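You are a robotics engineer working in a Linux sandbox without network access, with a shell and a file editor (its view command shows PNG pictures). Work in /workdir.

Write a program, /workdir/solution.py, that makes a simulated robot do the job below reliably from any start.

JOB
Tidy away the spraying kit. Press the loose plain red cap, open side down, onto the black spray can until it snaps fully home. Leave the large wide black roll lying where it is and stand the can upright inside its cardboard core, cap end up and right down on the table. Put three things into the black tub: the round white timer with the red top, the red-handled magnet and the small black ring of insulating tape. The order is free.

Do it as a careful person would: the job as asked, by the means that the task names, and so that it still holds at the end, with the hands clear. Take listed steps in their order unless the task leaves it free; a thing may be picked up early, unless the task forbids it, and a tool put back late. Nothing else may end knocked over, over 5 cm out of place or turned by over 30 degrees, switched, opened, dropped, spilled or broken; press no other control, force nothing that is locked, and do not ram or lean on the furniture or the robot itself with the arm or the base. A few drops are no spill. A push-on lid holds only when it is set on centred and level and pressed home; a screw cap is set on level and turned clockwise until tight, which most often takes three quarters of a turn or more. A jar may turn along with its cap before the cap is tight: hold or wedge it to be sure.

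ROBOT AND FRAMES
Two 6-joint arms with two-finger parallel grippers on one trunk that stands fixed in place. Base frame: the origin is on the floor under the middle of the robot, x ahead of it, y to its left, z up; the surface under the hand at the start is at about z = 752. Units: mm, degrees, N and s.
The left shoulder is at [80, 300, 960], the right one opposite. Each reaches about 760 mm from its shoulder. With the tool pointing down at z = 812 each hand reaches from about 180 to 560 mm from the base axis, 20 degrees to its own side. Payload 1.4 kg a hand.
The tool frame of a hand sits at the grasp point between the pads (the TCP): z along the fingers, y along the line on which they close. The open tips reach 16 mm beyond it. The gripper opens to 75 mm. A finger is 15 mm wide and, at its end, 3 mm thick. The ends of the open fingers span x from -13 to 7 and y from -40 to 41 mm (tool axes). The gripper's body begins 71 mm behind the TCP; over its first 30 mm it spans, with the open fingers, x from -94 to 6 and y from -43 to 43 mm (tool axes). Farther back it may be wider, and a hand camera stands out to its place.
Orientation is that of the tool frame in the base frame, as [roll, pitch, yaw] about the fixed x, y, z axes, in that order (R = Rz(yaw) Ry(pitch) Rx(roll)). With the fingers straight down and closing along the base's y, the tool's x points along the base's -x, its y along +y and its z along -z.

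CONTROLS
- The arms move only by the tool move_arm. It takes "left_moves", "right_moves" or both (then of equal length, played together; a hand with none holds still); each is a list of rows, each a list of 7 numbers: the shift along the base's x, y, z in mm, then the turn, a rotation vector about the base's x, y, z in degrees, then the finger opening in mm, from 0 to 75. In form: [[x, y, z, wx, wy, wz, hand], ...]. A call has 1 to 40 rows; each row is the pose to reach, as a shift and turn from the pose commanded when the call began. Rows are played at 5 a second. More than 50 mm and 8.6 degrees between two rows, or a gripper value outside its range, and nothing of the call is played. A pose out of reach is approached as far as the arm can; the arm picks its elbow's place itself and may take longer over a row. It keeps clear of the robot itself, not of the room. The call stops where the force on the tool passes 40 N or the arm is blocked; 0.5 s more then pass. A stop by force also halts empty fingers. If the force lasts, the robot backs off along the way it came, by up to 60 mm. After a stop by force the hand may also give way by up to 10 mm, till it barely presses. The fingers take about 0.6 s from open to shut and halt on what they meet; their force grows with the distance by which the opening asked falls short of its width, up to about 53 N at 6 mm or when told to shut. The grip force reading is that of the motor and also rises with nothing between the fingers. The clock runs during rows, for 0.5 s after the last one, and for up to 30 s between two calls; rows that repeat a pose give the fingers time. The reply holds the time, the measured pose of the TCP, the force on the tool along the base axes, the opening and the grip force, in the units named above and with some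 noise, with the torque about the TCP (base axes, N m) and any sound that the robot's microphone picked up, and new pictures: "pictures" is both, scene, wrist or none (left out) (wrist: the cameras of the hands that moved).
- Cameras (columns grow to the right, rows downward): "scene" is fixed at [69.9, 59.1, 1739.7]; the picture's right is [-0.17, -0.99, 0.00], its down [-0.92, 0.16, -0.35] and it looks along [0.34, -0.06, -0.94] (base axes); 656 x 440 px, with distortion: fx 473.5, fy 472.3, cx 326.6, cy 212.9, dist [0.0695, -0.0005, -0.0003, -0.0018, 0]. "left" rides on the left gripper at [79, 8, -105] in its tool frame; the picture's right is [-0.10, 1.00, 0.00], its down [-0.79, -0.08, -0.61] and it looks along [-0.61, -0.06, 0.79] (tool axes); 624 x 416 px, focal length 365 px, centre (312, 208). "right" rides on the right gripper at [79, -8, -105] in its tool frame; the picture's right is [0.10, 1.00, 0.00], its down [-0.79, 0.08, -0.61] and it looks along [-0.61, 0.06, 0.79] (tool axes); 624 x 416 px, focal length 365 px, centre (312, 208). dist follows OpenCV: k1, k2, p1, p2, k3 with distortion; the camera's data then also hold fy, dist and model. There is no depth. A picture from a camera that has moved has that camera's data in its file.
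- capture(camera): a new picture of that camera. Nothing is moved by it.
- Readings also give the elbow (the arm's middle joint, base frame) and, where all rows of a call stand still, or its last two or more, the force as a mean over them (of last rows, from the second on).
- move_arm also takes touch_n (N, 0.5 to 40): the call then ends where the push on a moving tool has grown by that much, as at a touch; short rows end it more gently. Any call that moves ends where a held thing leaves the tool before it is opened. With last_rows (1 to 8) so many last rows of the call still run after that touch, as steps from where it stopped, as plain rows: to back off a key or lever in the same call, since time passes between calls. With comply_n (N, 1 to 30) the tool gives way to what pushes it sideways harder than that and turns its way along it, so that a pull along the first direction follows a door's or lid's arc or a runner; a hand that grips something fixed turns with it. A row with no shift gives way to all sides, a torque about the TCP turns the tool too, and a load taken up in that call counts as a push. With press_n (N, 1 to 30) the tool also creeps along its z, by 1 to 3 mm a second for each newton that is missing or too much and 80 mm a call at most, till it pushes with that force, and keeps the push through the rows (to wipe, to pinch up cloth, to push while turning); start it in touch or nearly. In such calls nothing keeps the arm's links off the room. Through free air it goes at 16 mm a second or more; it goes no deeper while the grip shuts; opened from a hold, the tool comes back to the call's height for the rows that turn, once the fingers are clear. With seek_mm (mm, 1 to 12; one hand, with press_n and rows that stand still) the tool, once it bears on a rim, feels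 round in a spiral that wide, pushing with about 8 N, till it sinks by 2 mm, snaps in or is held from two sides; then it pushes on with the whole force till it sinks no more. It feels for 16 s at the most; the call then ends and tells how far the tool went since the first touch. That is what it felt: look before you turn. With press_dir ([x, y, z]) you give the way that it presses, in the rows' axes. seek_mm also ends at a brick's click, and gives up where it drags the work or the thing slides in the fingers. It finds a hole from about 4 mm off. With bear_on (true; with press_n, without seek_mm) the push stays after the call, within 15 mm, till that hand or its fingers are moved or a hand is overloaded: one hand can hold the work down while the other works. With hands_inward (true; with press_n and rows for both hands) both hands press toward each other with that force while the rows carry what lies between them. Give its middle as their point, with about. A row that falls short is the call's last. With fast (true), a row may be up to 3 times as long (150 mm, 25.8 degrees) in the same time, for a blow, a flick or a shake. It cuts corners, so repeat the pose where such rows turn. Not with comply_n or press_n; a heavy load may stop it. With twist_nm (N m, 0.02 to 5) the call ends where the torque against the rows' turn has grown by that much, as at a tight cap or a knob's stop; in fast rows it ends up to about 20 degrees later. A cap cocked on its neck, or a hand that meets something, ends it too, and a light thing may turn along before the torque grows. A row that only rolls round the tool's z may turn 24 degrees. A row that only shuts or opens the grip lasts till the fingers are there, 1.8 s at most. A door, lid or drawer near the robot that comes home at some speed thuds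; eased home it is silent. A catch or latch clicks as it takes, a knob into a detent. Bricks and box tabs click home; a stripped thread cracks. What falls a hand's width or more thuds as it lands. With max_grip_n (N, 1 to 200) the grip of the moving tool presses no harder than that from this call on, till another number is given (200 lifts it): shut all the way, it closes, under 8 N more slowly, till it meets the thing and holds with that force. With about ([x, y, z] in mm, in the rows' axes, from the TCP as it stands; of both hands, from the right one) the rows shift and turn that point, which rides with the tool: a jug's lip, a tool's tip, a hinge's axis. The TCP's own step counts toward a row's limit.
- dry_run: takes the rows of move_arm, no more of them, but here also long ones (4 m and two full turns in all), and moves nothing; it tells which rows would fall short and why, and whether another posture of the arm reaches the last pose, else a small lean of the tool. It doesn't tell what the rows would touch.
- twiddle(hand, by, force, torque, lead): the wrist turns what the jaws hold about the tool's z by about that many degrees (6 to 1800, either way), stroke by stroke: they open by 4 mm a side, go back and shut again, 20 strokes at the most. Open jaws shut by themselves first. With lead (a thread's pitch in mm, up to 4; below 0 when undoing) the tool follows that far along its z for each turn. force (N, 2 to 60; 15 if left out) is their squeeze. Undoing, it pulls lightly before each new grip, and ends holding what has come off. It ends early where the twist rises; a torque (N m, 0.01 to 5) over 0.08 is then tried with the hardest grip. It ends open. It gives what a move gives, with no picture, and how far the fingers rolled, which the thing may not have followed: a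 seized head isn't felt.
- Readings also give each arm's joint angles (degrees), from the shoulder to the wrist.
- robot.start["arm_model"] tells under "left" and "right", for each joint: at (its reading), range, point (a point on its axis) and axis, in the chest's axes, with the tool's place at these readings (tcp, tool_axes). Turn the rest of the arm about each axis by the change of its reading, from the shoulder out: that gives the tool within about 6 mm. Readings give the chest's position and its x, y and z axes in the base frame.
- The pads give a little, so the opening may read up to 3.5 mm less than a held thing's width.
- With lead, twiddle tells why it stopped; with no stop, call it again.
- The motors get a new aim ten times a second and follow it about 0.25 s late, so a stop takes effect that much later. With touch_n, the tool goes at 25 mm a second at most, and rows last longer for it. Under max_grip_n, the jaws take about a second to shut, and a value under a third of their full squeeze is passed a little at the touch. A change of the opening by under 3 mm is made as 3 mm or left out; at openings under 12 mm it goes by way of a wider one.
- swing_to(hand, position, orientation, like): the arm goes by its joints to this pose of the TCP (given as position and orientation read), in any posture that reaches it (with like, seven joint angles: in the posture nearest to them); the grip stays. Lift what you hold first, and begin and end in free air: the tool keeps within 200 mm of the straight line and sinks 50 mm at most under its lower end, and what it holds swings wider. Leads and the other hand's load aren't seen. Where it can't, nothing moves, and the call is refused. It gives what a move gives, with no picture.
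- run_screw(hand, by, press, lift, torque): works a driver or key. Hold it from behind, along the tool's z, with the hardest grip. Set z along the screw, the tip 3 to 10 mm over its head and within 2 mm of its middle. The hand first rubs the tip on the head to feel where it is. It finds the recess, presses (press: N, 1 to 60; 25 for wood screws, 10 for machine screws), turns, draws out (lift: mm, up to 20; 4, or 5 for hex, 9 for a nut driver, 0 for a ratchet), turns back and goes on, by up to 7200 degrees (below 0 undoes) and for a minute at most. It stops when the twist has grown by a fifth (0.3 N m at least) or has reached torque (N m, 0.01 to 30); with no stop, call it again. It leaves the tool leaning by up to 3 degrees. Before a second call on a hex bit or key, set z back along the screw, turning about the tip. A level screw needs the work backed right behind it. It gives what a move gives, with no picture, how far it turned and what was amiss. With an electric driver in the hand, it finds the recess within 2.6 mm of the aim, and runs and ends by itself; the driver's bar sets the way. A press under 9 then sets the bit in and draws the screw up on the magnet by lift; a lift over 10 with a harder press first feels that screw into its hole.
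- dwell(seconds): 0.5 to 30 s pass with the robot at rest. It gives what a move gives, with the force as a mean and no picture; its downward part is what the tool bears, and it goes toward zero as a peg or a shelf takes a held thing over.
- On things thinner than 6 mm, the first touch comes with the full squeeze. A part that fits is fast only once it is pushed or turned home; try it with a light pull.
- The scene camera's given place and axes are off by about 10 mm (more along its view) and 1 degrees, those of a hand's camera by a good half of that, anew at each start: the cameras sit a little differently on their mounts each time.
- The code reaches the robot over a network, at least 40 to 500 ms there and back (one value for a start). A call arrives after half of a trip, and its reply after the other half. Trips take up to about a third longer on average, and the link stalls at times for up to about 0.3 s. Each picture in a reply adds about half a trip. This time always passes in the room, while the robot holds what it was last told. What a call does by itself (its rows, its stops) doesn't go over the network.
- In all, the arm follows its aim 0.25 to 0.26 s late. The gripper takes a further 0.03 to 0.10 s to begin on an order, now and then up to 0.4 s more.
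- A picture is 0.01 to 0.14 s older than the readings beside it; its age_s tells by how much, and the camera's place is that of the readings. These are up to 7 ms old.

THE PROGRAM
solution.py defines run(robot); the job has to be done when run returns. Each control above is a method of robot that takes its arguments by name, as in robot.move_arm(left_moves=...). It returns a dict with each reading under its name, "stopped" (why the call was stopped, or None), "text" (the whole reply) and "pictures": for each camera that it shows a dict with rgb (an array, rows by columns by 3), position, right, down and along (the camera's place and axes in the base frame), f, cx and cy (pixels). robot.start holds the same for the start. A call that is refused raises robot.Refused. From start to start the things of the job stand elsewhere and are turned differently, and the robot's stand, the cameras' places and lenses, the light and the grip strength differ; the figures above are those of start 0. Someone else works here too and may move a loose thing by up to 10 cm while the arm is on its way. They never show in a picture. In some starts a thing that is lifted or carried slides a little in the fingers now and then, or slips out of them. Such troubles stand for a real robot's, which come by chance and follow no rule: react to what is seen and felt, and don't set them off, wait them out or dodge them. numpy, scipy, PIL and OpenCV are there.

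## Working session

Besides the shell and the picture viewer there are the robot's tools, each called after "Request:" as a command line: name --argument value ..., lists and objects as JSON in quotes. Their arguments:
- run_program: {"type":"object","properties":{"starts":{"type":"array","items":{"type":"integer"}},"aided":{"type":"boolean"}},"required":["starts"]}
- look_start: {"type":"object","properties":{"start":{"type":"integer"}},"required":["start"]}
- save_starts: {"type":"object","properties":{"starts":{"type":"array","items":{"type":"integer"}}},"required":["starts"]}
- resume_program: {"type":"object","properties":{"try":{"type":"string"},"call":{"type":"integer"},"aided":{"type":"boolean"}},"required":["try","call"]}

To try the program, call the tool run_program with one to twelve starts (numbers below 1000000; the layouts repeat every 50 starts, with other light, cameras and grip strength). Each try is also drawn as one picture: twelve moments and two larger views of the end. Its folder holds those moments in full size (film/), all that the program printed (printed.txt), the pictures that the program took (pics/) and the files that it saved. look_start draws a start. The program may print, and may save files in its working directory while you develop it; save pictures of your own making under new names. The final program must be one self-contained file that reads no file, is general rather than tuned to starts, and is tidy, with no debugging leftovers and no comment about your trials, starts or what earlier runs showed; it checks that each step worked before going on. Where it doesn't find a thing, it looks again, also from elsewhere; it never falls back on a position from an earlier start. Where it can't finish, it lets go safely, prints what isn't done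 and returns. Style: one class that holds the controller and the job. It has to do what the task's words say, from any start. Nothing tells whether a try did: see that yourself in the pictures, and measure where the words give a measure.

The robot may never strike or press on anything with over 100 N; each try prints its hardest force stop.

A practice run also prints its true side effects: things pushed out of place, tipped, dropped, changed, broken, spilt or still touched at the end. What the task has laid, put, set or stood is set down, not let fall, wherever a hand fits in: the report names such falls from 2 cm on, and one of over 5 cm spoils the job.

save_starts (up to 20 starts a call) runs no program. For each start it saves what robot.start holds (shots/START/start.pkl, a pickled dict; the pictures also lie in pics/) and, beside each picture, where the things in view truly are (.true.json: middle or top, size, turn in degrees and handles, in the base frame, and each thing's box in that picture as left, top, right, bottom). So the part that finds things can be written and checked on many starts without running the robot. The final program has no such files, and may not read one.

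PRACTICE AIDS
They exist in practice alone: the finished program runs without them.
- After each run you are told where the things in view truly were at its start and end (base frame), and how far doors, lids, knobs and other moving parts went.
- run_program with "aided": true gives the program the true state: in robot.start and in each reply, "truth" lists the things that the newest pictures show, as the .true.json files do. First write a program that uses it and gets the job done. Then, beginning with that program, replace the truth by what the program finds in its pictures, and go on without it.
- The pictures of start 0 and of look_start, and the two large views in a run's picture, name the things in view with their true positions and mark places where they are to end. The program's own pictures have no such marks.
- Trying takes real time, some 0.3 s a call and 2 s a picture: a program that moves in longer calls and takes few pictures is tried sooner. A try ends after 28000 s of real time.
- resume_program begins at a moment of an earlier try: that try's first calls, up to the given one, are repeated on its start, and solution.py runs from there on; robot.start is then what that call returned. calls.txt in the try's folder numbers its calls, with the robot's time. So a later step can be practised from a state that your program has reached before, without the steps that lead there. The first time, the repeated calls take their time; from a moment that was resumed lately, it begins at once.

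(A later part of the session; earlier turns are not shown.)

Request:
run_program --starts '[0,2,5,11,15,16,17,18,19,20,21,22]'

```text
start 0: the program ran to its end; ended at 329 s after 177 calls; force stops 0; side effects: none; picture: runs/014_start0/film.png
truly, at the start (base frame, mm): spray can middle [292.0, -91.0, 839.0], turned 32.0 degrees; work table middle [685.0, 350.0, 375.0], turned -90.0 degrees; insulating tape middle [258.0, 174.0, 759.0], turned -113.0 degrees; plastic tub middle [557.0, -21.0, 792.0], turned 8.0 degrees; pick-up magnet middle [432.0, -310.0, 785.0], turned 126.0 degrees; kitchen timer middle [657.0, 138.0, 767.0], turned 176.0 degrees; heaped strip middle [472.0, 355.0, 756.0], turned -54.0 degrees; heaped strip middle [478.0, 359.0, 758.0], turned -36.0 degrees; heaped strip middle [478.0, 376.0, 760.0], turned -15.0 degrees; heaped strip middle [465.0, 381.0, 756.0], turned -30.0 degrees; heaped strip middle [438.0, 401.0, 758.0], turned -58.0 degrees; heaped strip middle [482.0, 365.0, 756.0], turned 56.0 degrees; heaped strip middle [473.0, 370.0, 751.0], turned -52.0 degrees; heaped strip middle [475.0, 378.0, 752.0], turned -43.0 degrees; marker pen middle [275.0, -320.0, 759.0], turned -70.0 degrees; heaped strip middle [476.0, 390.0, 754.0], turned -37.0 degrees
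truly, at the end (base frame, mm): spray can middle [565.0, -211.0, 839.0], turned 1.0 degrees; work table middle [685.0, 350.0, 375.0], turned -90.0 degrees; insulating tape middle [589.0, -15.0, 763.0], turned 142.0 degrees; plastic tub middle [557.0, -19.0, 792.0], turned 8.0 degrees; pick-up magnet middle [519.0, -32.0, 789.0], turned 158.0 degrees; kitchen timer middle [586.0, -17.0, 790.0], turned 148.0 degrees; marker pen middle [275.0, -320.0, 759.0], turned -70.0 degrees; lid middle [565.0, -211.0, 923.0], turned -130.0 degrees; coating rack middle [315.0, 612.0, 1156.0], turned 2.0 degrees; heaped strip middle [472.0, 355.0, 756.0], turned -54.0 degrees; heaped strip middle [478.0, 359.0, 758.0], turned -36.0 degrees; heaped strip middle [478.0, 376.0, 760.0], turned -15.0 degrees; heaped strip middle [482.0, 365.0, 756.0], turned 56.0 degrees; heaped strip middle [488.0, 393.0, 764.0], turned -2.0 degrees; heaped strip middle [485.0, 390.0, 758.0], turned -49.0 degrees; heaped strip middle [474.0, 440.0, 766.0], turned -56.0 degrees
truly, parts that move: dial turns from 0 (shut) to 355 (open) degrees: 0 at the start, 0 to 0.3 on the way, 0.2 at the end; digital scale tare button slides from 0 (shut) to 2 (open) mm: -0 at the start, -0 to -0 on the way, -0 at the end
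not done: []

start 2: the program ran to its end; ended at 446 s after 248 calls; force stops 0; side effects: none; picture: runs/014_start2/film.png
truly, at the start (base frame, mm): spray can middle [328.0, -163.0, 839.0], turned 39.0 degrees; work table middle [735.0, 350.0, 375.0], turned -90.0 degrees; insulating tape middle [384.0, 180.0, 759.0], turned -145.0 degrees; plastic tub middle [631.0, -22.0, 792.0], turned -56.0 degrees; pick-up magnet middle [415.0, -170.0, 785.0], turned 102.0 degrees; kitchen timer middle [609.0, 158.0, 767.0], turned 55.0 degrees; marker pen middle [325.0, -320.0, 759.0], turned -70.0 degrees; heaped strip middle [488.0, 401.0, 758.0], turned -58.0 degrees; heaped strip middle [522.0, 355.0, 756.0], turned -54.0 degrees; heaped strip middle [528.0, 359.0, 758.0], turned -36.0 degrees; heaped strip middle [515.0, 381.0, 756.0], turned -30.0 degrees; heaped strip middle [528.0, 376.0, 760.0], turned -15.0 degrees; heaped strip middle [523.0, 370.0, 751.0], turned -52.0 degrees; heaped strip middle [532.0, 365.0, 756.0], turned 56.0 degrees; heaped strip middle [498.0, 411.0, 753.0], turned -24.0 degrees; heaped strip middle [525.0, 378.0, 752.0], turned -43.0 degrees
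truly, at the end (base frame, mm): spray can middle [673.0, -200.0, 839.0], turned 22.0 degrees; work table middle [735.0, 350.0, 375.0], turned -90.0 degrees; insulating tape middle [600.0, -1.0, 763.0], turned -160.0 degrees; plastic tub middle [616.0, -29.0, 792.0], turned -57.0 degrees; pick-up magnet middle [636.0, -66.0, 789.0], turned 91.0 degrees; kitchen timer middle [602.0, -1.0, 790.0], turned 45.0 degrees; marker pen middle [325.0, -320.0, 759.0], turned -70.0 degrees; coating rack middle [365.0, 612.0, 1156.0], turned 2.0 degrees; heaped strip middle [488.0, 401.0, 758.0], turned -58.0 degrees; heaped strip middle [483.0, 449.0, 771.0], turned -74.0 degrees; heaped strip middle [491.0, 444.0, 773.0], turned -74.0 degrees; heaped strip middle [504.0, 425.0, 766.0], turned -13.0 degrees; heaped strip middle [465.0, 471.0, 756.0], turned -86.0 degrees; heaped strip middle [522.0, 355.0, 756.0], turned -54.0 degrees; heaped strip middle [528.0, 359.0, 758.0], turned -36.0 degrees; heaped strip middle [528.0, 376.0, 760.0], turned -15.0 degrees
truly, parts that move: dial turns from 0 (shut) to 355 (open) degrees: 0 at the start, 0 to 0 on the way, 0 at the end; digital scale tare button slides from 0 (shut) to 2 (open) mm: -0 at the start, -0 to -0 on the way, -0 at the end
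not done: []

start 5: the program ran to its end; ended at 489 s after 261 calls; force stops 0; side effects: none; picture: runs/014_start5/film.png
truly, at the start (base frame, mm): spray can middle [253.0, -201.0, 839.0], turned 144.0 degrees; work table middle [838.0, -202.0, 375.0], turned -135.0 degrees; insulating tape middle [521.0, -112.0, 759.0], turned 149.0 degrees; plastic tub middle [467.0, -334.0, 792.0], turned 18.0 degrees; pick-up magnet middle [136.0, -454.0, 785.0], turned 31.0 degrees; kitchen timer middle [576.0, -223.0, 767.0], turned -48.0 degrees; lid middle [417.0, -177.0, 776.0], turned -135.0 degrees; dial middle [576.0, -223.0, 798.0], turned to 0.0 degrees (shut 0.0, open 355.0); duct tape middle [386.0, -513.0, 774.0], turned -135.0 degrees; heaped strip middle [676.0, -147.0, 755.0], turned -44.0 degrees; heaped strip middle [681.0, -137.0, 756.0], turned -83.0 degrees; spare strip middle [494.0, -616.0, 755.0], turned -138.0 degrees; heaped strip middle [689.0, -145.0, 753.0], turned -83.0 degrees; heaped strip middle [695.0, -145.0, 760.0], turned -98.0 degrees; heaped strip middle [688.0, -134.0, 755.0], turned -93.0 degrees; heaped strip middle [714.0, -179.0, 756.0], turned -97.0 degrees
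truly, at the end (base frame, mm): spray can middle [389.0, -513.0, 839.0], turned 85.0 degrees; work table middle [838.0, -202.0, 375.0], turned -135.0 degrees; insulating tape middle [493.0, -325.0, 763.0], turned 126.0 degrees; plastic tub middle [468.0, -336.0, 792.0], turned 17.0 degrees; pick-up magnet middle [432.0, -347.0, 789.0], turned 109.0 degrees; kitchen timer middle [495.0, -327.0, 790.0], turned -63.0 degrees; lid middle [389.0, -513.0, 923.0], turned 175.0 degrees; dial middle [495.0, -327.0, 821.0], turned to 0.1 degrees (shut 0.0, open 355.0); duct tape middle [386.0, -513.0, 774.0], turned -135.0 degrees
truly, parts that move: dial turns from 0 (shut) to 355 (open) degrees: 0 at the start, 0 to 0.1 on the way, 0.1 at the end; digital scale tare button slides from 0 (shut) to 2 (open) mm: -0 at the start, -0 to -0 on the way, -0 at the end
the magnet has slid in the fingers; looking again
the magnet has slid in the fingers; looking again
the magnet has slid in the fingers; looking again
not done: []

start 11: the program ran to its end; ended at 429 s after 265 calls; force stops 0; side effects: none; picture: runs/014_start11/film.png
truly, at the start (base frame, mm): spray can middle [318.0, 84.0, 839.0], turned 127.0 degrees; work table middle [735.0, 450.0, 375.0], turned -90.0 degrees; insulating tape middle [486.0, 318.0, 759.0], turned 164.0 degrees; plastic tub middle [686.0, 83.0, 792.0], turned -17.0 degrees; pick-up magnet middle [412.0, -196.0, 785.0], turned -70.0 degrees; kitchen timer middle [590.0, 247.0, 767.0], turned 57.0 degrees; marker pen middle [325.0, -220.0, 759.0], turned -70.0 degrees; lid middle [420.0, 170.0, 776.0], turned -90.0 degrees; dial middle [590.0, 247.0, 798.0], turned to 0.0 degrees (shut 0.0, open 355.0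); heaped strip middle [582.0, 374.0, 755.0], turned 1.0 degrees; heaped strip middle [522.0, 455.0, 756.0], turned -54.0 degrees; heaped strip middle [578.0, 385.0, 756.0], turned -38.0 degrees; heaped strip middle [528.0, 459.0, 758.0], turned -36.0 degrees; heaped strip middle [581.0, 392.0, 755.0], turned -48.0 degrees; heaped strip middle [585.0, 382.0, 751.0], turned -60.0 degrees; heaped strip middle [590.0, 384.0, 753.0], turned -38.0 degrees
truly, at the end (base frame, mm): spray can middle [460.0, -79.0, 839.0], turned 99.0 degrees; work table middle [735.0, 450.0, 375.0], turned -90.0 degrees; insulating tape middle [695.0, 87.0, 763.0], turned 142.0 degrees; plastic tub middle [675.0, 93.0, 792.0], turned -17.0 degrees; pick-up magnet middle [636.0, 97.0, 789.0], turned -29.0 degrees; kitchen timer middle [702.0, 83.0, 790.0], turned 100.0 degrees; marker pen middle [325.0, -220.0, 759.0], turned -70.0 degrees; lid middle [460.0, -79.0, 923.0], turned -145.0 degrees; duct tape middle [460.0, -79.0, 774.0], turned -90.0 degrees; heaped strip middle [488.0, 501.0, 758.0], turned -58.0 degrees; heaped strip middle [522.0, 455.0, 756.0], turned -54.0 degrees; heaped strip middle [528.0, 459.0, 758.0], turned -36.0 degrees; heaped strip middle [515.0, 481.0, 756.0], turned -30.0 degrees; heaped strip middle [528.0, 476.0, 760.0], turned -15.0 degrees; heaped strip middle [523.0, 470.0, 751.0], turned -52.0 degrees; heaped strip middle [532.0, 465.0, 756.0], turned 56.0 degrees
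truly, parts that move: dial turns from 0 (shut) to 355 (open) degrees: 0 at the start, 0 to 0.1 on the way, 0.1 at the end; digital scale tare button slides from 0 (shut) to 2 (open) mm: -0 at the start, -0 to -0 on the way, -0 at the end
not done: []

start 15: the program ran to its end; ended at 360 s after 192 calls; force stops 0; side effects: none; picture: runs/014_start15/film.png
truly, at the start (base frame, mm): spray can middle [343.0, -186.0, 839.0], turned -51.0 degrees; work table middle [735.0, 350.0, 375.0], turned -90.0 degrees; insulating tape middle [344.0, 215.0, 759.0], turned 83.0 degrees; plastic tub middle [583.0, 3.0, 792.0], turned -159.0 degrees; pick-up magnet middle [511.0, -209.0, 785.0], turned -78.0 degrees; kitchen timer middle [581.0, 184.0, 767.0], turned -129.0 degrees; marker pen middle [325.0, -320.0, 759.0], turned -70.0 degrees; heaped strip middle [488.0, 401.0, 758.0], turned -58.0 degrees; heaped strip middle [522.0, 355.0, 756.0], turned -54.0 degrees; heaped strip middle [528.0, 359.0, 758.0], turned -36.0 degrees; heaped strip middle [515.0, 381.0, 756.0], turned -30.0 degrees; heaped strip middle [528.0, 376.0, 760.0], turned -15.0 degrees; heaped strip middle [523.0, 370.0, 751.0], turned -52.0 degrees; heaped strip middle [532.0, 365.0, 756.0], turned 56.0 degrees; heaped strip middle [525.0, 378.0, 752.0], turned -43.0 degrees; heaped strip middle [504.0, 425.0, 766.0], turned -13.0 degrees
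truly, at the end (base frame, mm): spray can middle [618.0, -207.0, 839.0], turned -65.0 degrees; work table middle [735.0, 350.0, 375.0], turned -90.0 degrees; insulating tape middle [613.0, 12.0, 763.0], turned 53.0 degrees; plastic tub middle [583.0, 3.0, 792.0], turned -159.0 degrees; pick-up magnet middle [550.0, -8.0, 789.0], turned -59.0 degrees; kitchen timer middle [615.0, 14.0, 790.0], turned 177.0 degrees; marker pen middle [325.0, -320.0, 759.0], turned -70.0 degrees; coating rack middle [365.0, 612.0, 1156.0], turned 2.0 degrees; heaped strip middle [488.0, 401.0, 758.0], turned -58.0 degrees; lid middle [618.0, -207.0, 923.0], turned -127.0 degrees; heaped strip middle [483.0, 449.0, 771.0], turned -74.0 degrees; heaped strip middle [491.0, 444.0, 773.0], turned -74.0 degrees; heaped strip middle [493.0, 441.0, 771.0], turned -73.0 degrees; heaped strip middle [489.0, 447.0, 768.0], turned -77.0 degrees; heaped strip middle [504.0, 425.0, 766.0], turned -13.0 degrees; heaped strip middle [467.0, 462.0, 754.0], turned -87.0 degrees
truly, parts that move: dial turns from 0 (shut) to 355 (open) degrees: 0 at the start, 0 to 0 on the way, 0 at the end; digital scale tare button slides from 0 (shut) to 2 (open) mm: -0 at the start, -0 to -0 on the way, -0 at the end
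the timer is no longer where it was; looking again
not done: []

start 16: the program ran to its end; ended at 385 s after 209 calls; force stops 0; side effects: none; picture: runs/014_start16/film.png
truly, at the start (base frame, mm): spray can middle [311.0, -84.0, 839.0], turned -171.0 degrees; work table middle [735.0, 400.0, 375.0], turned -90.0 degrees; insulating tape middle [529.0, 258.0, 759.0], turned 119.0 degrees; plastic tub middle [568.0, 68.0, 792.0], turned 126.0 degrees; pick-up magnet middle [427.0, -281.0, 785.0], turned 30.0 degrees; kitchen timer middle [718.0, 203.0, 767.0], turned 109.0 degrees; marker pen middle [325.0, -270.0, 759.0], turned -70.0 degrees; lid middle [420.0, 120.0, 776.0], turned -90.0 degrees; heaped strip middle [522.0, 405.0, 756.0], turned -54.0 degrees; heaped strip middle [528.0, 409.0, 758.0], turned -36.0 degrees; heaped strip middle [488.0, 451.0, 758.0], turned -58.0 degrees; heaped strip middle [515.0, 431.0, 756.0], turned -30.0 degrees; heaped strip middle [532.0, 415.0, 756.0], turned 56.0 degrees; heaped strip middle [528.0, 426.0, 760.0], turned -15.0 degrees; duct tape middle [484.0, -123.0, 774.0], turned -90.0 degrees; heaped strip middle [525.0, 428.0, 752.0], turned -43.0 degrees
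truly, at the end (base frame, mm): spray can middle [482.0, -123.0, 839.0], turned 171.0 degrees; work table middle [735.0, 400.0, 375.0], turned -90.0 degrees; insulating tape middle [585.0, 48.0, 763.0], turned 64.0 degrees; plastic tub middle [568.0, 68.0, 792.0], turned 126.0 degrees; pick-up magnet middle [536.0, 95.0, 789.0], turned 67.0 degrees; kitchen timer middle [588.0, 46.0, 790.0], turned 97.0 degrees; marker pen middle [325.0, -270.0, 759.0], turned -70.0 degrees; lid middle [482.0, -123.0, 923.0], turned -139.0 degrees; duct tape middle [484.0, -123.0, 774.0], turned -90.0 degrees; heaped strip middle [488.0, 451.0, 758.0], turned -58.0 degrees; heaped strip middle [522.0, 405.0, 756.0], turned -54.0 degrees; heaped strip middle [491.0, 494.0, 773.0], turned -74.0 degrees; heaped strip middle [515.0, 431.0, 756.0], turned -30.0 degrees; heaped strip middle [528.0, 409.0, 758.0], turned -36.0 degrees; heaped strip middle [504.0, 475.0, 766.0], turned -13.0 degrees; heaped strip middle [528.0, 426.0, 760.0], turned -15.0 degrees
truly, parts that move: dial turns from 0 (shut) to 355 (open) degrees: 0 at the start, 0 to 0 on the way, 0 at the end; digital scale tare button slides from 0 (shut) to 2 (open) mm: -0 at the start, -0 to -0 on the way, -0 at the end
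not done: []

start 17: the program ran to its end; ended at 314 s after 152 calls; force stops 0; side effects: none; picture: runs/014_start17/film.png
truly, at the start (base frame, mm): spray can middle [401.0, 4.0, 839.0], turned 68.0 degrees; work table middle [785.0, 450.0, 375.0], turned -90.0 degrees; insulating tape middle [406.0, 323.0, 759.0], turned -29.0 degrees; plastic tub middle [631.0, 74.0, 792.0], turned -179.0 degrees; pick-up magnet middle [490.0, -265.0, 785.0], turned -154.0 degrees; kitchen timer middle [659.0, 243.0, 767.0], turned 158.0 degrees; marker pen middle [375.0, -220.0, 759.0], turned -70.0 degrees; lid middle [470.0, 170.0, 776.0], turned -90.0 degrees; heaped strip middle [538.0, 501.0, 758.0], turned -58.0 degrees; heaped strip middle [628.0, 385.0, 756.0], turned -38.0 degrees; heaped strip middle [632.0, 374.0, 755.0], turned 1.0 degrees; dial middle [659.0, 243.0, 798.0], turned to 0.0 degrees (shut 0.0, open 355.0); heaped strip middle [631.0, 392.0, 755.0], turned -48.0 degrees; heaped strip middle [575.0, 478.0, 752.0], turned -43.0 degrees; heaped strip middle [635.0, 382.0, 751.0], turned -60.0 degrees; heaped strip middle [640.0, 384.0, 753.0], turned -38.0 degrees
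truly, at the end (base frame, mm): spray can middle [622.0, -75.0, 839.0], turned 47.0 degrees; work table middle [785.0, 450.0, 375.0], turned -90.0 degrees; insulating tape middle [406.0, 323.0, 759.0], turned -29.0 degrees; plastic tub middle [631.0, 74.0, 792.0], turned -179.0 degrees; pick-up magnet middle [593.0, 74.0, 790.0], turned -64.0 degrees; kitchen timer middle [659.0, 243.0, 767.0], turned 158.0 degrees; marker pen middle [375.0, -220.0, 759.0], turned -70.0 degrees; lid middle [622.0, -75.0, 923.0], turned -134.0 degrees; heaped strip middle [538.0, 501.0, 758.0], turned -58.0 degrees
truly, parts that move: dial turns from 0 (shut) to 355 (open) degrees: 0 at the start, 0 to 0 on the way, 0 at the end
the magnet is no longer where it was; looking again
not done: ['tape', 'timer']

start 18: the program ran to its end; ended at 472 s after 292 calls; force stops 0; side effects: none; picture: runs/014_start18/film.png
truly, at the start (base frame, mm): spray can middle [354.0, -105.0, 839.0], turned 90.0 degrees; work table middle [735.0, 350.0, 375.0], turned -90.0 degrees; insulating tape middle [315.0, 193.0, 759.0], turned 155.0 degrees; plastic tub middle [699.0, 12.0, 792.0], turned 10.0 degrees; pick-up magnet middle [496.0, -351.0, 785.0], turned -85.0 degrees; kitchen timer middle [485.0, 192.0, 767.0], turned -32.0 degrees; duct tape middle [460.0, -230.0, 774.0], turned -90.0 degrees; marker pen middle [325.0, -320.0, 759.0], turned -70.0 degrees; dial middle [485.0, 192.0, 798.0], turned to 0.0 degrees (shut 0.0, open 355.0); heaped strip middle [488.0, 401.0, 758.0], turned -58.0 degrees; heaped strip middle [522.0, 355.0, 756.0], turned -54.0 degrees; heaped strip middle [528.0, 359.0, 758.0], turned -36.0 degrees; heaped strip middle [515.0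, 381.0, 756.0], turned -30.0 degrees; heaped strip middle [528.0, 376.0, 760.0], turned -15.0 degrees; heaped strip middle [523.0, 370.0, 751.0], turned -52.0 degrees; heaped strip middle [532.0, 365.0, 756.0], turned 56.0 degrees
truly, at the end (base frame, mm): spray can middle [462.0, -230.0, 839.0], turned 68.0 degrees; work table middle [735.0, 350.0, 375.0], turned -90.0 degrees; insulating tape middle [726.0, 26.0, 763.0], turned 64.0 degrees; plastic tub middle [692.0, 21.0, 792.0], turned 8.0 degrees; pick-up magnet middle [645.0, 4.0, 789.0], turned -55.0 degrees; kitchen timer middle [722.0, 23.0, 790.0], turned -54.0 degrees; lid middle [462.0, -230.0, 923.0], turned -125.0 degrees; marker pen middle [325.0, -320.0, 759.0], turned -70.0 degrees; duct tape middle [460.0, -230.0, 774.0], turned -90.0 degrees; coating rack middle [365.0, 612.0, 1156.0], turned 2.0 degrees; heaped strip middle [488.0, 401.0, 758.0], turned -58.0 degrees; heaped strip middle [483.0, 449.0, 771.0], turned -74.0 degrees; heaped strip middle [491.0, 444.0, 773.0], turned -74.0 degrees; heaped strip middle [493.0, 441.0, 771.0], turned -73.0 degrees; heaped strip middle [504.0, 425.0, 766.0], turned -13.0 degrees; heaped strip middle [522.0, 355.0, 756.0], turned -54.0 degrees
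truly, parts that move: dial turns from 0 (shut) to 355 (open) degrees: 0 at the start, 0 to 0 on the way, 0 at the end
the can met something on its way down; looking again
the can has slid in the fingers; looking again
not done: []

start 19: the program ran to its end; ended at 547 s after 289 calls; force stops 0; side effects: none; picture: runs/014_start19/film.png
truly, at the start (base frame, mm): spray can middle [420.0, -91.0, 839.0], turned -85.0 degrees; work table middle [785.0, 400.0, 375.0], turned -90.0 degrees; insulating tape middle [507.0, 237.0, 759.0], turned -117.0 degrees; plastic tub middle [689.0, 79.0, 792.0], turned 84.0 degrees; pick-up magnet middle [510.0, -108.0, 785.0], turned 86.0 degrees; kitchen timer middle [596.0, 228.0, 767.0], turned 91.0 degrees; marker pen middle [375.0, -270.0, 759.0], turned -70.0 degrees; lid middle [470.0, 120.0, 776.0], turned -90.0 degrees; dial middle [596.0, 228.0, 798.0], turned to 0.0 degrees (shut 0.0, open 355.0); heaped strip middle [554.0, 475.0, 766.0], turned -13.0 degrees; heaped strip middle [517.0, 497.0, 753.0], turned -85.0 degrees; heaped strip middle [541.0, 494.0, 773.0], turned -74.0 degrees; heaped strip middle [543.0, 491.0, 771.0], turned -73.0 degrees; heaped strip middle [628.0, 335.0, 756.0], turned -38.0 degrees; heaped strip middle [533.0, 499.0, 771.0], turned -74.0 degrees; heaped strip middle [632.0, 324.0, 755.0], turned 1.0 degrees
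truly, at the end (base frame, mm): spray can middle [656.0, -108.0, 839.0], turned -97.0 degrees; work table middle [785.0, 400.0, 375.0], turned -90.0 degrees; insulating tape middle [684.0, 113.0, 763.0], turned -98.0 degrees; plastic tub middle [681.0, 80.0, 792.0], turned 87.0 degrees; pick-up magnet middle [681.0, 44.0, 789.0], turned 79.0 degrees; kitchen timer middle [686.0, 107.0, 790.0], turned 154.0 degrees; marker pen middle [375.0, -270.0, 759.0], turned -70.0 degrees; heaped strip middle [538.0, 451.0, 758.0], turned -58.0 degrees; coating rack middle [415.0, 662.0, 1156.0], turned 2.0 degrees; heaped strip middle [533.0, 499.0, 771.0], turned -74.0 degrees; heaped strip middle [541.0, 494.0, 773.0], turned -74.0 degrees; heaped strip middle [572.0, 405.0, 756.0], turned -54.0 degrees; heaped strip middle [539.0, 497.0, 768.0], turned -77.0 degrees; heaped strip middle [565.0, 431.0, 756.0], turned -30.0 degrees; heaped strip middle [548.0, 461.0, 753.0], turned -24.0 degrees; heaped strip middle [554.0, 475.0, 766.0], turned -13.0 degrees
truly, parts that move: dial turns from 0 (shut) to 355 (open) degrees: 0 at the start, 0 to 0 on the way, 0 at the end
not done: []

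start 20: the program ran to its end; ended at 459 s after 262 calls; force stops 0; side effects: none; picture: runs/014_start20/film.png
truly, at the start (base frame, mm): spray can middle [324.0, -158.0, 839.0], turned 108.0 degrees; work table middle [735.0, 350.0, 375.0], turned -90.0 degrees; insulating tape middle [439.0, 193.0, 759.0], turned 54.0 degrees; plastic tub middle [654.0, -22.0, 792.0], turned 128.0 degrees; pick-up magnet middle [528.0, -226.0, 785.0], turned -78.0 degrees; kitchen timer middle [641.0, 163.0, 767.0], turned -37.0 degrees; marker pen middle [325.0, -320.0, 759.0], turned -70.0 degrees; heaped strip middle [488.0, 401.0, 758.0], turned -58.0 degrees; heaped strip middle [522.0, 355.0, 756.0], turned -54.0 degrees; heaped strip middle [528.0, 359.0, 758.0], turned -36.0 degrees; heaped strip middle [515.0, 381.0, 756.0], turned -30.0 degrees; heaped strip middle [528.0, 376.0, 760.0], turned -15.0 degrees; heaped strip middle [523.0, 370.0, 751.0], turned -52.0 degrees; heaped strip middle [532.0, 365.0, 756.0], turned 56.0 degrees; heaped strip middle [498.0, 411.0, 753.0], turned -24.0 degrees; heaped strip middle [525.0, 378.0, 752.0], turned -43.0 degrees
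truly, at the end (base frame, mm): spray can middle [678.0, -200.0, 839.0], turned 90.0 degrees; work table middle [735.0, 350.0, 375.0], turned -90.0 degrees; insulating tape middle [633.0, -5.0, 763.0], turned 35.0 degrees; plastic tub middle [648.0, -25.0, 792.0], turned 127.0 degrees; pick-up magnet middle [669.0, -59.0, 789.0], turned -62.0 degrees; kitchen timer middle [633.0, -6.0, 790.0], turned -83.0 degrees; marker pen middle [325.0, -320.0, 759.0], turned -70.0 degrees; coating rack middle [365.0, 612.0, 1156.0], turned 2.0 degrees; heaped strip middle [488.0, 401.0, 758.0], turned -58.0 degrees; heaped strip middle [483.0, 449.0, 771.0], turned -74.0 degrees; heaped strip middle [491.0, 444.0, 773.0], turned -74.0 degrees; heaped strip middle [489.0, 447.0, 768.0], turned -77.0 degrees; heaped strip middle [504.0, 425.0, 766.0], turned -13.0 degrees; heaped strip middle [498.0, 411.0, 753.0], turned -24.0 degrees; heaped strip middle [500.0, 435.0, 764.0], turned -45.0 degrees; heaped strip middle [522.0, 355.0, 756.0], turned -54.0 degrees
truly, parts that move: dial turns from 0 (shut) to 355 (open) degrees: 0 at the start, 0 to 0 on the way, 0 at the end; digital scale tare button slides from 0 (shut) to 2 (open) mm: -0 at the start, -0 to -0 on the way, -0 at the end
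not done: []

start 21: the program ran to its end; ended at 557 s after 289 calls; force stops 0; side effects: none; picture: runs/014_start21/film.png
truly, at the start (base frame, mm): spray can middle [361.0, -66.0, 839.0], turned -69.0 degrees; work table middle [785.0, 400.0, 375.0], turned -90.0 degrees; insulating tape middle [369.0, 270.0, 759.0], turned -26.0 degrees; plastic tub middle [630.0, 41.0, 792.0], turned 79.0 degrees; pick-up magnet middle [486.0, -131.0, 785.0], turned -110.0 degrees; kitchen timer middle [578.0, 242.0, 767.0], turned -41.0 degrees; marker pen middle [375.0, -270.0, 759.0], turned -70.0 degrees; dial middle [578.0, 242.0, 798.0], turned to 0.0 degrees (shut 0.0, open 355.0); lid middle [470.0, 120.0, 776.0], turned -90.0 degrees; heaped strip middle [572.0, 405.0, 756.0], turned -54.0 degrees; heaped strip middle [538.0, 451.0, 758.0], turned -58.0 degrees; heaped strip middle [578.0, 409.0, 758.0], turned -36.0 degrees; heaped strip middle [565.0, 431.0, 756.0], turned -30.0 degrees; heaped strip middle [578.0, 426.0, 760.0], turned -15.0 degrees; heaped strip middle [575.0, 428.0, 752.0], turned -43.0 degrees; heaped strip middle [576.0, 440.0, 754.0], turned -37.0 degrees
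truly, at the end (base frame, mm): spray can middle [725.0, -162.0, 839.0], turned -95.0 degrees; work table middle [785.0, 400.0, 375.0], turned -90.0 degrees; insulating tape middle [630.0, 88.0, 763.0], turned -34.0 degrees; plastic tub middle [616.0, 54.0, 792.0], turned 80.0 degrees; pick-up magnet middle [617.0, 19.0, 789.0], turned -68.0 degrees; kitchen timer middle [631.0, 83.0, 790.0], turned -29.0 degrees; marker pen middle [375.0, -270.0, 759.0], turned -70.0 degrees; heaped strip middle [538.0, 451.0, 758.0], turned -58.0 degrees; coating rack middle [415.0, 662.0, 1156.0], turned 2.0 degrees; heaped strip middle [533.0, 499.0, 771.0], turned -74.0 degrees; heaped strip middle [541.0, 494.0, 773.0], turned -74.0 degrees; heaped strip middle [572.0, 405.0, 756.0], turned -54.0 degrees; heaped strip middle [565.0, 431.0, 756.0], turned -30.0 degrees; heaped strip middle [554.0, 475.0, 766.0], turned -13.0 degrees
truly, parts that move: dial turns from 0 (shut) to 355 (open) degrees: 0 at the start, 0 to 0 on the way, 0 at the end; digital scale tare button slides from 0 (shut) to 2 (open) mm: -0 at the start, -0 to -0 on the way, -0 at the end
the tape is no longer where it was; looking again
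the tape met something on its way down; looking again
the tape has slipped from the fingers; looking again
the tape met something on its way down; looking again
not done: []

start 22: the program ran to its end; ended at 533 s after 261 calls; force stops 0; side effects: none; picture: runs/014_start22/film.png
truly, at the start (base frame, mm): spray can middle [497.0, -157.0, 839.0], turned -68.0 degrees; work table middle [785.0, 350.0, 375.0], turned -90.0 degrees; insulating tape middle [493.0, 213.0, 759.0], turned 93.0 degrees; plastic tub middle [638.0, 30.0, 792.0], turned 178.0 degrees; pick-up magnet middle [442.0, -386.0, 785.0], turned -89.0 degrees; kitchen timer middle [691.0, 153.0, 767.0], turned -101.0 degrees; marker pen middle [375.0, -320.0, 759.0], turned -70.0 degrees; heaped strip middle [538.0, 401.0, 758.0], turned -58.0 degrees; heaped strip middle [572.0, 355.0, 756.0], turned -54.0 degrees; heaped strip middle [565.0, 381.0, 756.0], turned -30.0 degrees; heaped strip middle [578.0, 359.0, 758.0], turned -36.0 degrees; heaped strip middle [517.0, 447.0, 753.0], turned -85.0 degrees; heaped strip middle [573.0, 370.0, 751.0], turned -52.0 degrees; heaped strip middle [533.0, 449.0, 771.0], turned -74.0 degrees; heaped strip middle [541.0, 444.0, 773.0], turned -74.0 degrees; heaped strip middle [578.0, 376.0, 760.0], turned -15.0 degrees
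truly, at the end (base frame, mm): spray can middle [707.0, -113.0, 839.0], turned -69.0 degrees; work table middle [785.0, 350.0, 375.0], turned -90.0 degrees; insulating tape middle [658.0, 35.0, 763.0], turned 95.0 degrees; plastic tub middle [631.0, 36.0, 792.0], turned -180.0 degrees; pick-up magnet middle [598.0, 41.0, 789.0], turned -6.0 degrees; kitchen timer middle [662.0, 36.0, 790.0], turned -133.0 degrees; marker pen middle [375.0, -320.0, 759.0], turned -70.0 degrees; coating rack middle [415.0, 612.0, 1156.0], turned 2.0 degrees; heaped strip middle [538.0, 401.0, 758.0], turned -58.0 degrees; heaped strip middle [533.0, 449.0, 771.0], turned -74.0 degrees; heaped strip middle [541.0, 444.0, 773.0], turned -74.0 degrees; heaped strip middle [517.0, 462.0, 754.0], turned -87.0 degrees; heaped strip middle [515.0, 471.0, 756.0], turned -86.0 degrees; heaped strip middle [554.0, 425.0, 766.0], turned -13.0 degrees; heaped strip middle [550.0, 435.0, 764.0], turned -45.0 degrees; heaped strip middle [565.0, 381.0, 756.0], turned -30.0 degrees
truly, parts that move: dial turns from 0 (shut) to 355 (open) degrees: 0 at the start, 0 to 0 on the way, 0 at the end
the magnet is no longer where it was; looking again
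not done: []
```

```bash
cd /workdir && cp solution.py sol_014.py; grep "TROUBLE\|PLAN\|SLIDE\|SURVEY\|search" runs/014_start17/log.txt | cut -c1-220; echo; grep -n "TROUBLE" -B9 runs/014_start5/log.txt | cut -c1-200 | head -24
```

```text
  5.0 search tub 598,50:0.75 652,50:0.29 571,77:0.30 571,23:0.30
  5.0 search roll 585,-100:0.80 550,505:0.22 620,445:0.21 750,475:0.19
  5.0 search cap 440,150:0.85 635,215:0.49 590,-115:0.18 440,-310:0.17
  5.0 search timer 630,215:0.89 440,150:0.81 460,-275:0.23 590,-110:0.19
  5.0 search timer 630,215:0.89 460,-275:0.23 590,-110:0.19 675,-360:0.18
  5.0 search tape 380,305:0.64 400,-25:0.38 610,-130:0.18 595,520:0.26
  5.0 search can 365,-15:0.59 755,460:0.36 310,-190:0.28 685,-75:0.25
  5.0 search magnet 440,-280:0.69 245,-170:0.17 565,-125:0.12 175,115:0.10
  5.0 SURVEY {'tub': [592, 51, 750], 'roll': [579, -98, 750], 'cap': [437, 151, 750], 'timer': [626, 218, 750], 'tape': [378, 306, 750], 'can': [365, -13, 750], 'magnet': [442, -281, 750]} real 23 cpu 7 s, call 3
 22.7 PLAN cap left tilt 20 at [ 3.  0. 33.] w 64 from [456. 151. 750.] hd -21 gap 34 -> can [  0.   0. 147.] hd -44 gap 13 score 11.2
 70.2 SURVEY {'tub': [614, 52, 750], 'roll': [600, -98, 750], 'timer': [646, 219, 750], 'tape': [396, 307, 750], 'can': [384, -13, 750], 'magnet': [463, -281, 750]} real 161 cpu 13 s, call 42
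 99.8 PLAN magnet right tilt 20 at [ 3.  0. 52.] w 24 from [ 468. -283.  750.] hd 2 gap 57 -> None [ 425. -150.  750.] hd 22 gap 57 score -23.6
123.0 TROUBLE the magnet is no longer where it was
130.4 search magnet 420,-365:0.69 440,-20:0.36 415,-50:0.25 195,115:0.11
130.4 SURVEY {'tub': [614, 54, 750], 'roll': [604, -97, 750], 'timer': [645, 222, 750], 'tape': [394, 307, 750], 'can': [383, -11, 750], 'magnet': [422, -365, 750]} real 318 cpu 55 s, call 55
130.4 PLAN magnet right tilt 20 at [ 3.  0. 52.] w 24 from [ 422. -365.  750.] hd -10 gap 16 -> None [485. -60. 750.] hd 29 gap 34 score -26.8
188.3 SURVEY {'tub': [614, 54, 750], 'roll': [604, -96, 750], 'timer': [644, 222, 750], 'tape': [393, 306, 750], 'can': [384, -12, 750], 'magnet': [486, -59, 750]} real 455 cpu 75 s, call 83
188.3 PLAN magnet left tilt 40 at [-1.7  0.  62. ] w 24 from [486. -59. 750.] hd -64 gap 14 -> tub [-40.   0.   3.] hd -14 gap 13 score -20.5
262.3 SURVEY {'tub': [615, 53, 750], 'roll': [604, -97, 750], 'timer': [645, 221, 750], 'tape': [394, 306, 750], 'can': [384, -12, 750]} real 608 cpu 97 s, call 121
262.3 PLAN can right tilt 50 at [ -4.4   0.  146.9] w 65 from [384. -12. 750.] hd 42 gap 89 -> roll [0. 0. 0.] hd 20 gap 69 score 13.2
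314.0 SURVEY {'tub': [616, 53, 750], 'roll': [604, -97, 750], 'timer': [646, 222, 750], 'tape': [397, 307, 750], 'can': [604, -96, 750]} real 760 cpu 110 s, call 152

81-114.3   g r [ 138. -454.  832.] miss [ 0.6 -1.4  0.2 -0.1 -0.4  0.1] F [0.5, -0.7, -2.7] b1 o 24.2 
82-114.3 LOOK 15 right magnet 0.1/0.23 d[-0.   0.4  0.2 -0.   0.  -0. ]; roll 0.2/0.00 MISSED magnet
83-116.1   g r [ 138. -455.  817.] miss [ 0.4 -1.2  0.8 -0.1 -0.4 -0.1] F [0.4, -1.1, 0.5] b1 o 24.2 
84-117.4   g r [ 138. -455.  801.] miss [-1.2  2.   0.9  0.1  0.6  0.1] F [0.1, 1.4, 2.1] b1 o 24.2 
85-118.5   g r [ 137. -453.  802.] miss [-0.4 -0.3 -0.1 -0.  -0.1  0. ] F [2.4, -0.3, 5.6] b0 o 24.2 
86-119.7   fingers r 36 -> 36.2 grip 0.0
87-120.8   g r [ 137. -455.  810.] miss [-0.   0.6 -0.6  0.  -0.   0. ] F [0.3, 0.3, -2.0] b0 o 36.2 
88-121.8   g r [ 137. -455.  824.] miss [-0.4  0.5 -0.6  0.   0.1 -0. ] F [1.2, 0.4, -2.9] b0 o 36.2 
89-123.1   g r [ 137. -455.  856.] miss [ 0.5 -0.1  0.1  0.   0.1 -0.1] F [-0.2, 1.0, -2.0] b0 o 36.2 
90:123.1 TROUBLE the magnet has slid in the fingers
--
120-181.3 LOOK 20 right magnet 0.1/0.12 d[-0.2  0.  -0.2 -0.  -0.  -0. ]; roll 0.2/0.00 MISSED magnet
121-183.1   g r [ 140. -455.  817.] miss [ 0.5 -0.7  1.9 -0.1 -0.5  0. ] F [0.0, -0.7, 0.9] b1 o 24.1 
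122-184.3   g r [ 140. -455.  803.] miss [-0.9  0.1  0.1 -0.   0.  -0.2] F [0.1, 0.9, 1.0] b1 o 24.1 
123-185.4   g r [ 140. -455.  802.] miss [-0.5  0.3  0.8 -0.  -0.1 -0.4] F [-0.6, 1.1, 2.8] b1 o 24.1 
124-186.5   g r [ 139. -455.  803.] miss [ 0.5  0.1  0.1  0.2 -0.   0.3] F [-2.2, 0.7, 5.0] b0 o 24.1 
125-187.7   fingers r 36 -> 36.1 grip 0.0
126-188.8   g r [ 139. -453.  809.] miss [ 1.  -0.5 -0.6 -0.  -0.3  0.1] F [-2.1, 1.9, -1.7] b0 o 36.1 
127-189.9   g r [ 139. -453.  823.] miss [-0.  -0.8  0.1 -0.  -0.2  0. ] F [0.7, 0.1, -3.2] b0 o 36.1 
128-191.3   g r [ 139. -453.  856.] miss [ 0.9  1.6  1.1 -0.2  0.2 -0.2] F [-1.2, 2.7, -3.1] b0 o 36.1 
129:191.3 TROUBLE the magnet has slid in the fingers
--
158-252.3   g r [ 139. -454.  833.] miss [ 0.5 -2.2  0.1 -0.1 -0.1  0.1] F [2.2, -2.9, -2.7] b1 o 24.2 
159-252.3 LOOK 25 right magnet 0.1/0.11 d[-0.1  0.1 -0.1 -0.  -0.  -0. ]; roll 0.2/0.00 MISSED magnet
```

```bash
cd /workdir && awk '/PLAN can/{p=1} p' runs/014_start18/log.txt | cut -c1-170 | head -90
```

```text
347.8 PLAN can right tilt 20 at [  3.    0.  153.3] w 65 from [ 348. -107.  750.] hd 34 gap 108 -> roll [0. 0. 0.] hd 10 gap 89 score 15.0
351.0   g r [ 351. -106.  986.] miss [-1.   0.4 -1.3 -0.1  0.1  0.3] F [-0.7, -0.6, -0.6] b0 o 75.0 
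351.0 LOOK 45 right roll 0.4/0.85; tub 0.7/0.84; can 0.6/0.84  MOVED can [-1.8  1.4  0.2]
351.0   fingers r 75 -> 75.0 grip 0.1
353.2   g r [ 349. -104.  954.] miss [ 0.4  0.3  0.4  0.1  0.5 -0.1] F [-0.8, -2.1, 0.4] b0 o 75.0 
354.4   g r [ 349. -104.  939.] miss [-0.2 -0.8 -2.3  0.1  0.1  0.1] F [1.3, 1.2, 1.7] b0 o 75.0 
355.6   g r [ 349. -104.  920.] miss [-0.4  0.6  2.  -0.2 -0.4  0.1] F [0.0, 0.1, 1.7] b0 o 75.0 
356.8   g r [ 349. -104.  906.] miss [ 0.2  0.1  0.2 -0.1 -0.  -0.1] F [-0.5, -0.4, 1.6] b0 o 75.0 
358.0   g r [ 349. -104.  905.] miss [-0.4 -0.8 -1.4  0.4  0.2  0.1] F [-1.9, -2.4, -1.0] b0 o 75.0 
358.0 LOOK 46 right roll 0.5/0.79; can 0.6/0.66  MOVED can [4.  1.2 0.3]
359.6   g r [ 353. -103.  904.] miss [ 2.   1.3  1.4 -0.  -0.2 -0. ] F [-2.9, -2.5, -0.9] b0 o 75.0 
360.6   g r [ 354. -103.  904.] miss [-1.4 -1.6 -3.4 -0.   0.3 -0. ] F [4.1, 3.8, 1.3] b0 o 75.0 
362.4   fingers r 0 -> 65.4 grip 29.6
363.7   g r [ 352. -104.  902.] miss [-1.1 -0.5  0.6 -0.   0.3  0. ] F [-3.1, -2.3, -5.2] b4 o 65.4 
365.1   g r [ 352. -104.  930.] miss [ 1.4  0.7 -0.1  0.   0.2  0.1] F [-1.3, -0.7, -6.4] b4 o 65.4 
365.1 LOOK 47 right can 0.6/0.47 d[ 1.6 -2.2 -5.4  0.1  0.1  0. ]; roll 0.4/0.78  MOVED can [ 2.5 -0.9 -5.4]
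367.6   g r [ 353. -103.  980.] miss [ 0.5 -0.2 -0.2  0.  -0.1 -0. ] F [0.4, 0.4, -6.3] b4 o 65.4 
370.9   g r [ 398. -370.  981.] miss [-1.1  1.3  1.6  0.1 -0.2 -0.2] F [-5.3, 1.9, -6.6] b4 o 65.4 
370.9 LOOK 48 right can 0.6/0.43 d[-0.   0.  -0.1  0.1  0.1 -0. ]; roll 1.0/0.84; tub 0.8/0.85 
373.8   g r [ 454. -228.  981.] miss [ 0.3 -0.1 -0.3  0.2 -0.2 -0.1] F [-9.3, -2.2, -7.8] b4 o 65.4 
373.8 LOOK 49 right can 0.6/0.44 d[-0.2 -0.1 -0.2 -0.1  0.1 -0. ]; roll 0.1/0.00; tub 0.6/0.79 
373.8 LOOK 50 scene roll 0.6/0.83; tub 1.0/0.87 
376.5   g r [ 454. -228.  950.] miss [-0.6  0.6  0.1 -0.3 -0.1 -0.1] F [-0.1, -0.4, -1.9] b4 o 65.4 
377.7   g r [ 454. -228.  935.] miss [ 8.2  1.3 11.2 -0.1 -2.2  0.2] F [4.6, 0.8, 3.5] b4 o 65.4 
378.7   g r [ 462. -226.  954.] miss [-2.2 -1.6 -6.8  0.3  0.5  0.1] F [-4.0, 0.7, -4.5] b4 o 65.4 
379.9   g r [ 462. -226.  966.] miss [-5.1  0.5 -1.  -0.2  1.3 -0.2] F [-3.3, -0.5, -6.1] b4 o 65.4 
381.2   g r [ 460. -227.  981.] miss [-0.1  0.2 -2.6  0.   0.3  0. ] F [-3.7, -0.2, -4.8] b4 o 65.4 
382.6   g r [ 460. -227.  949.] miss [-0.1 -1.2 -0.2  0.1  0.2  0.1] F [5.7, 0.6, -1.1] b4 o 65.4 
383.8   g r [ 460. -227.  932.] miss [13.7  3.2 11.6 -0.1 -3.9 -0.2] F [8.7, -0.2, 2.8] b4 o 65.4 
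384.8   g r [ 474. -223.  952.] miss [-4.4 -1.4 -6.6  0.2  1.1  0. ] F [-2.0, -1.3, -5.1] b4 o 65.4 
386.0   g r [ 474. -223.  964.] miss [-9.1 -1.3 -3.7 -0.1  2.3  0. ] F [-2.5, -0.2, -6.9] b4 o 65.4 
387.5   g r [ 448. -229.  981.] miss [ 0.6 -0.2 -1.8  0.1 -0.  -0.2] F [1.5, 0.0, -5.4] b4 o 65.4 
388.9   g r [ 448. -229.  949.] miss [-0.9 -0.4  0.7  0.  -0.  -0.1] F [0.5, 1.0, -3.2] b4 o 65.4 
390.1   g r [ 448. -229.  934.] miss [ 8.3  1.5 12.8 -0.  -2.2  0. ] F [5.1, 0.6, 5.1] b4 o 65.4 
390.1 TROUBLE the can met something on its way down
391.1   g r [ 457. -227.  955.] miss [-0.7 -0.1 -7.6 -0.   0.1  0. ] F [-1.5, 0.3, -4.9] b4 o 65.4 
392.3   g r [ 457. -227.  969.] miss [-7.2 -0.5 -2.7 -0.1  1.8  0.1] F [-2.3, -0.9, -7.9] b4 o 65.4 
394.2   g r [ 457. -227. 1037.] miss [ 0.6 -0.7 -0.9  0.2  0.2  0.2] F [-6.8, -0.7, -8.8] b4 o 65.4 
394.2   fingers l 75 -> 75.0 grip 0.0
396.8   g r [ 255. -300. 1060.] miss [ 0.1 -0.6 -0.4 -0.   0.1  0. ] F [2.1, 0.8, -1.0] b4 o 65.4 
396.8 LOOK 51 scene roll 1.0/0.83; tub 1.0/0.87 
396.8   fingers l 75 -> 75.0 grip 0.0
396.8 SURVEY {'tub': [683, 26, 750], 'roll': [455, -229, 750], 'can': [261, -303, 904]} real 1053 cpu 98 s, call 237
396.8 PLAN can right tilt 20 at [  3.    0.  153.3] w 65 -> roll [0. 0. 0.] hd 10 gap 89 score 15.0
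400.5   g r [ 398. -370.  981.] miss [ 0.7  0.2  0.5 -0.1 -0.4 -0.2] F [-7.2, 2.6, -7.5] b4 o 65.4 
400.5 LOOK 52 right can 0.6/0.20 d[-1.3  0.5  3.7  0.  -0.1 -0. ]; roll 0.9/0.74; tub 0.8/0.85 MISSED can
403.6   g r [ 454. -228.  981.] miss [-0.6  1.1 -0.2  0.2  0.2 -0.2] F [-7.7, -1.8, -7.7] b4 o 65.4 
403.6 LOOK 53 right can 0.6/0.20 d[-1.1  0.6  3.7  0.  -0.1 -0. ]; roll 0.1/0.00; tub 0.6/0.81 MISSED can
403.6 LOOK 54 scene roll 0.6/0.78; tub 1.0/0.88 
403.6 TROUBLE the can has slid in the fingers
405.7   g r [ 453. -227.  989.] miss [-0.3 -0.2 -0.2 -0.   0.1  0. ] F [-3.7, -0.7, -5.1] b4 o 65.4 
406.7   g r [ 453. -227. 1003.] miss [ 0.1 -0.1  0.4  0.1 -0.1 -0. ] F [-4.5, -2.1, -6.8] b4 o 65.4 
408.6   g r [ 453. -227. 1071.] miss [-0.1 -0.1 -0.5 -0.2  0.2  0. ] F [-5.1, -1.6, -8.9] b4 o 65.4 
408.6   fingers l 75 -> 75.0 grip 0.1
411.2   g r [ 255. -300. 1060.] miss [ 0.5 -0.9  0.9 -0.1  0.   0.3] F [2.1, 1.3, -0.4] b4 o 65.4 
411.2 LOOK 55 scene roll 1.0/0.83; tub 1.0/0.87 
411.2   fingers l 75 -> 75.0 grip 0.1
411.2 SURVEY {'tub': [683, 26, 750], 'roll': [455, -229, 750], 'can': [262, -303, 905]} real 1098 cpu 100 s, call 247
411.2 PLAN can right tilt 20 at [  3.    0.  153.3] w 65 -> None [ 470. -105.  750.] hd 25 gap 96 score 13.5
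415.6   g r [ 469. -104.  966.] miss [-2.1  1.1 -0.4  0.  -0.3 -0.2] F [-7.3, -3.8, -7.3] b4 o 65.4 
416.8   g r [ 469. -104.  936.] miss [ 0.8  0.2 -0.7 -0.1  0.   0.1] F [-0.5, 0.5, -2.5] b4 o 65.4 
416.8 LOOK 56 right can 0.6/0.24 d[-1.2  0.5  4.3  0.  -0.1 -0. ] MISSED can
418.5   g r [ 469. -104.  919.] miss [ 0.3 -0.3  3.7 -0.1  0.1  0.1] F [0.4, 0.5, -1.9] b4 o 65.4 
419.7   g r [ 469. -104.  907.] miss [-0.1  0.2 -2.5  0.2 -0.2 -0.3] F [0.2, -0.1, -1.3] b4 o 65.4 
420.7   g r [ 469. -104.  905.] miss [-0.3 -0.2 -0.8 -0.2  0.2  0.3] F [-0.3, 0.2, -4.6] b4 o 65.4 
421.9   g r [ 469. -104.  904.] miss [-0.1 -0.  -1.5  0.   0.4 -0.2] F [1.2, 1.1, 0.3] b0 o 65.4 
423.5   fingers r 75 -> 75.0 grip 0.1
424.6   g r [ 468. -104.  910.] miss [-0.2 -0.7  0.5  0.   0.3  0.1] F [-1.6, -0.9, -2.9] b0 o 75.0 
425.6   g r [ 468. -104.  924.] miss [-0.1  0.7 -0.  -0.1 -0.3 -0.1] F [-2.0, -1.1, -2.4] b0 o 75.0 
427.2   g r [ 468. -104.  983.] miss [ 0.  -0.6  0.9 -0.1 -0.4 -0. ] F [-5.9, -2.3, -4.1] b0 o 75.0 
427.2 LOOK 57 right tub 0.6/0.85; can 0.6/0.02 MISSED can
427.2   fingers l 75 -> 75.0 grip 0.0
430.4   g r [ 255. -300. 1060.] miss [-0.3 -1.2  0.3  0.4  0.4 -0. ] F [1.0, 1.4, 0.8] b0 o 75.0 
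430.4   fingers r 75 -> 75.0 grip 0.0
430.4 LOOK 58 scene roll 1.0/0.79; tub 1.0/0.87 
430.4 search can 420,-125:0.80 705,35:0.58 245,540:0.25 210,560:0.20
430.4   fingers l 75 -> 75.0 grip 0.1
430.4   fingers r 75 -> 75.0 grip 0.0
430.4 SURVEY {'tub': [683, 26, 750], 'roll': [455, -229, 750], 'can': [420, -127, 750]} real 1146 cpu 103 s, call 261
430.4 PLAN can right tilt 20 at [  3.    0.  153.3] w 65 from [ 420. -127.  750.] hd 26 gap 89 -> roll [0. 0. 0.] hd 10 gap 89 score 15.0
435.1   g r [ 423. -126.  986.] miss [ 0.2 -0.2  0.3 -0.2 -0.1  0.2] F [-4.5, -2.9, -2.5] b0 o 75.0 
435.1 LOOK 59 right roll 0.1/0.00; tub 0.8/0.75; can 0.6/0.83  MOVED can [-2.9  2.   0.1]
435.1   fingers r 75 -> 75.0 grip 0.0
436.7   g r [ 420. -124.  982.] miss [ 0.2  0.6 -0.6  0.2  0.2 -0.1] F [4.5, 1.3, 1.2] b0 o 75.0 
438.2   g r [ 420. -124.  952.] miss [-0.8  0.3  0.1  0.  -0.2 -0.1] F [-0.9, -1.1, 0.1] b0 o 75.0 
439.4   g r [ 420. -124.  936.] miss [ 0.8 -0.1  1.   0.1 -0.2  0.3] F [0.1, 0.4, 1.8] b0 o 75.0 
440.6   g r [ 420. -124.  921.] miss [-0.9  0.1 -0.6 -0.2  0.2 -0.3] F [-0.4, 0.3, 1.9] b0 o 75.0 
441.8   g r [ 420. -124.  905.] miss [ 0.3  0.5  0.7 -0.  -0.1  0.1] F [0.9, -0.1, 1.6] b0 o 75.0 
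441.8 LOOK 60 right roll 0.5/0.83; can 0.6/0.55 
443.5   g r [ 420. -125.  904.] miss [-0.5 -0.5 -0.6 -0.   0.1  0. ] F [1.5, 1.7, 2.4] b0 o 75.0 
```

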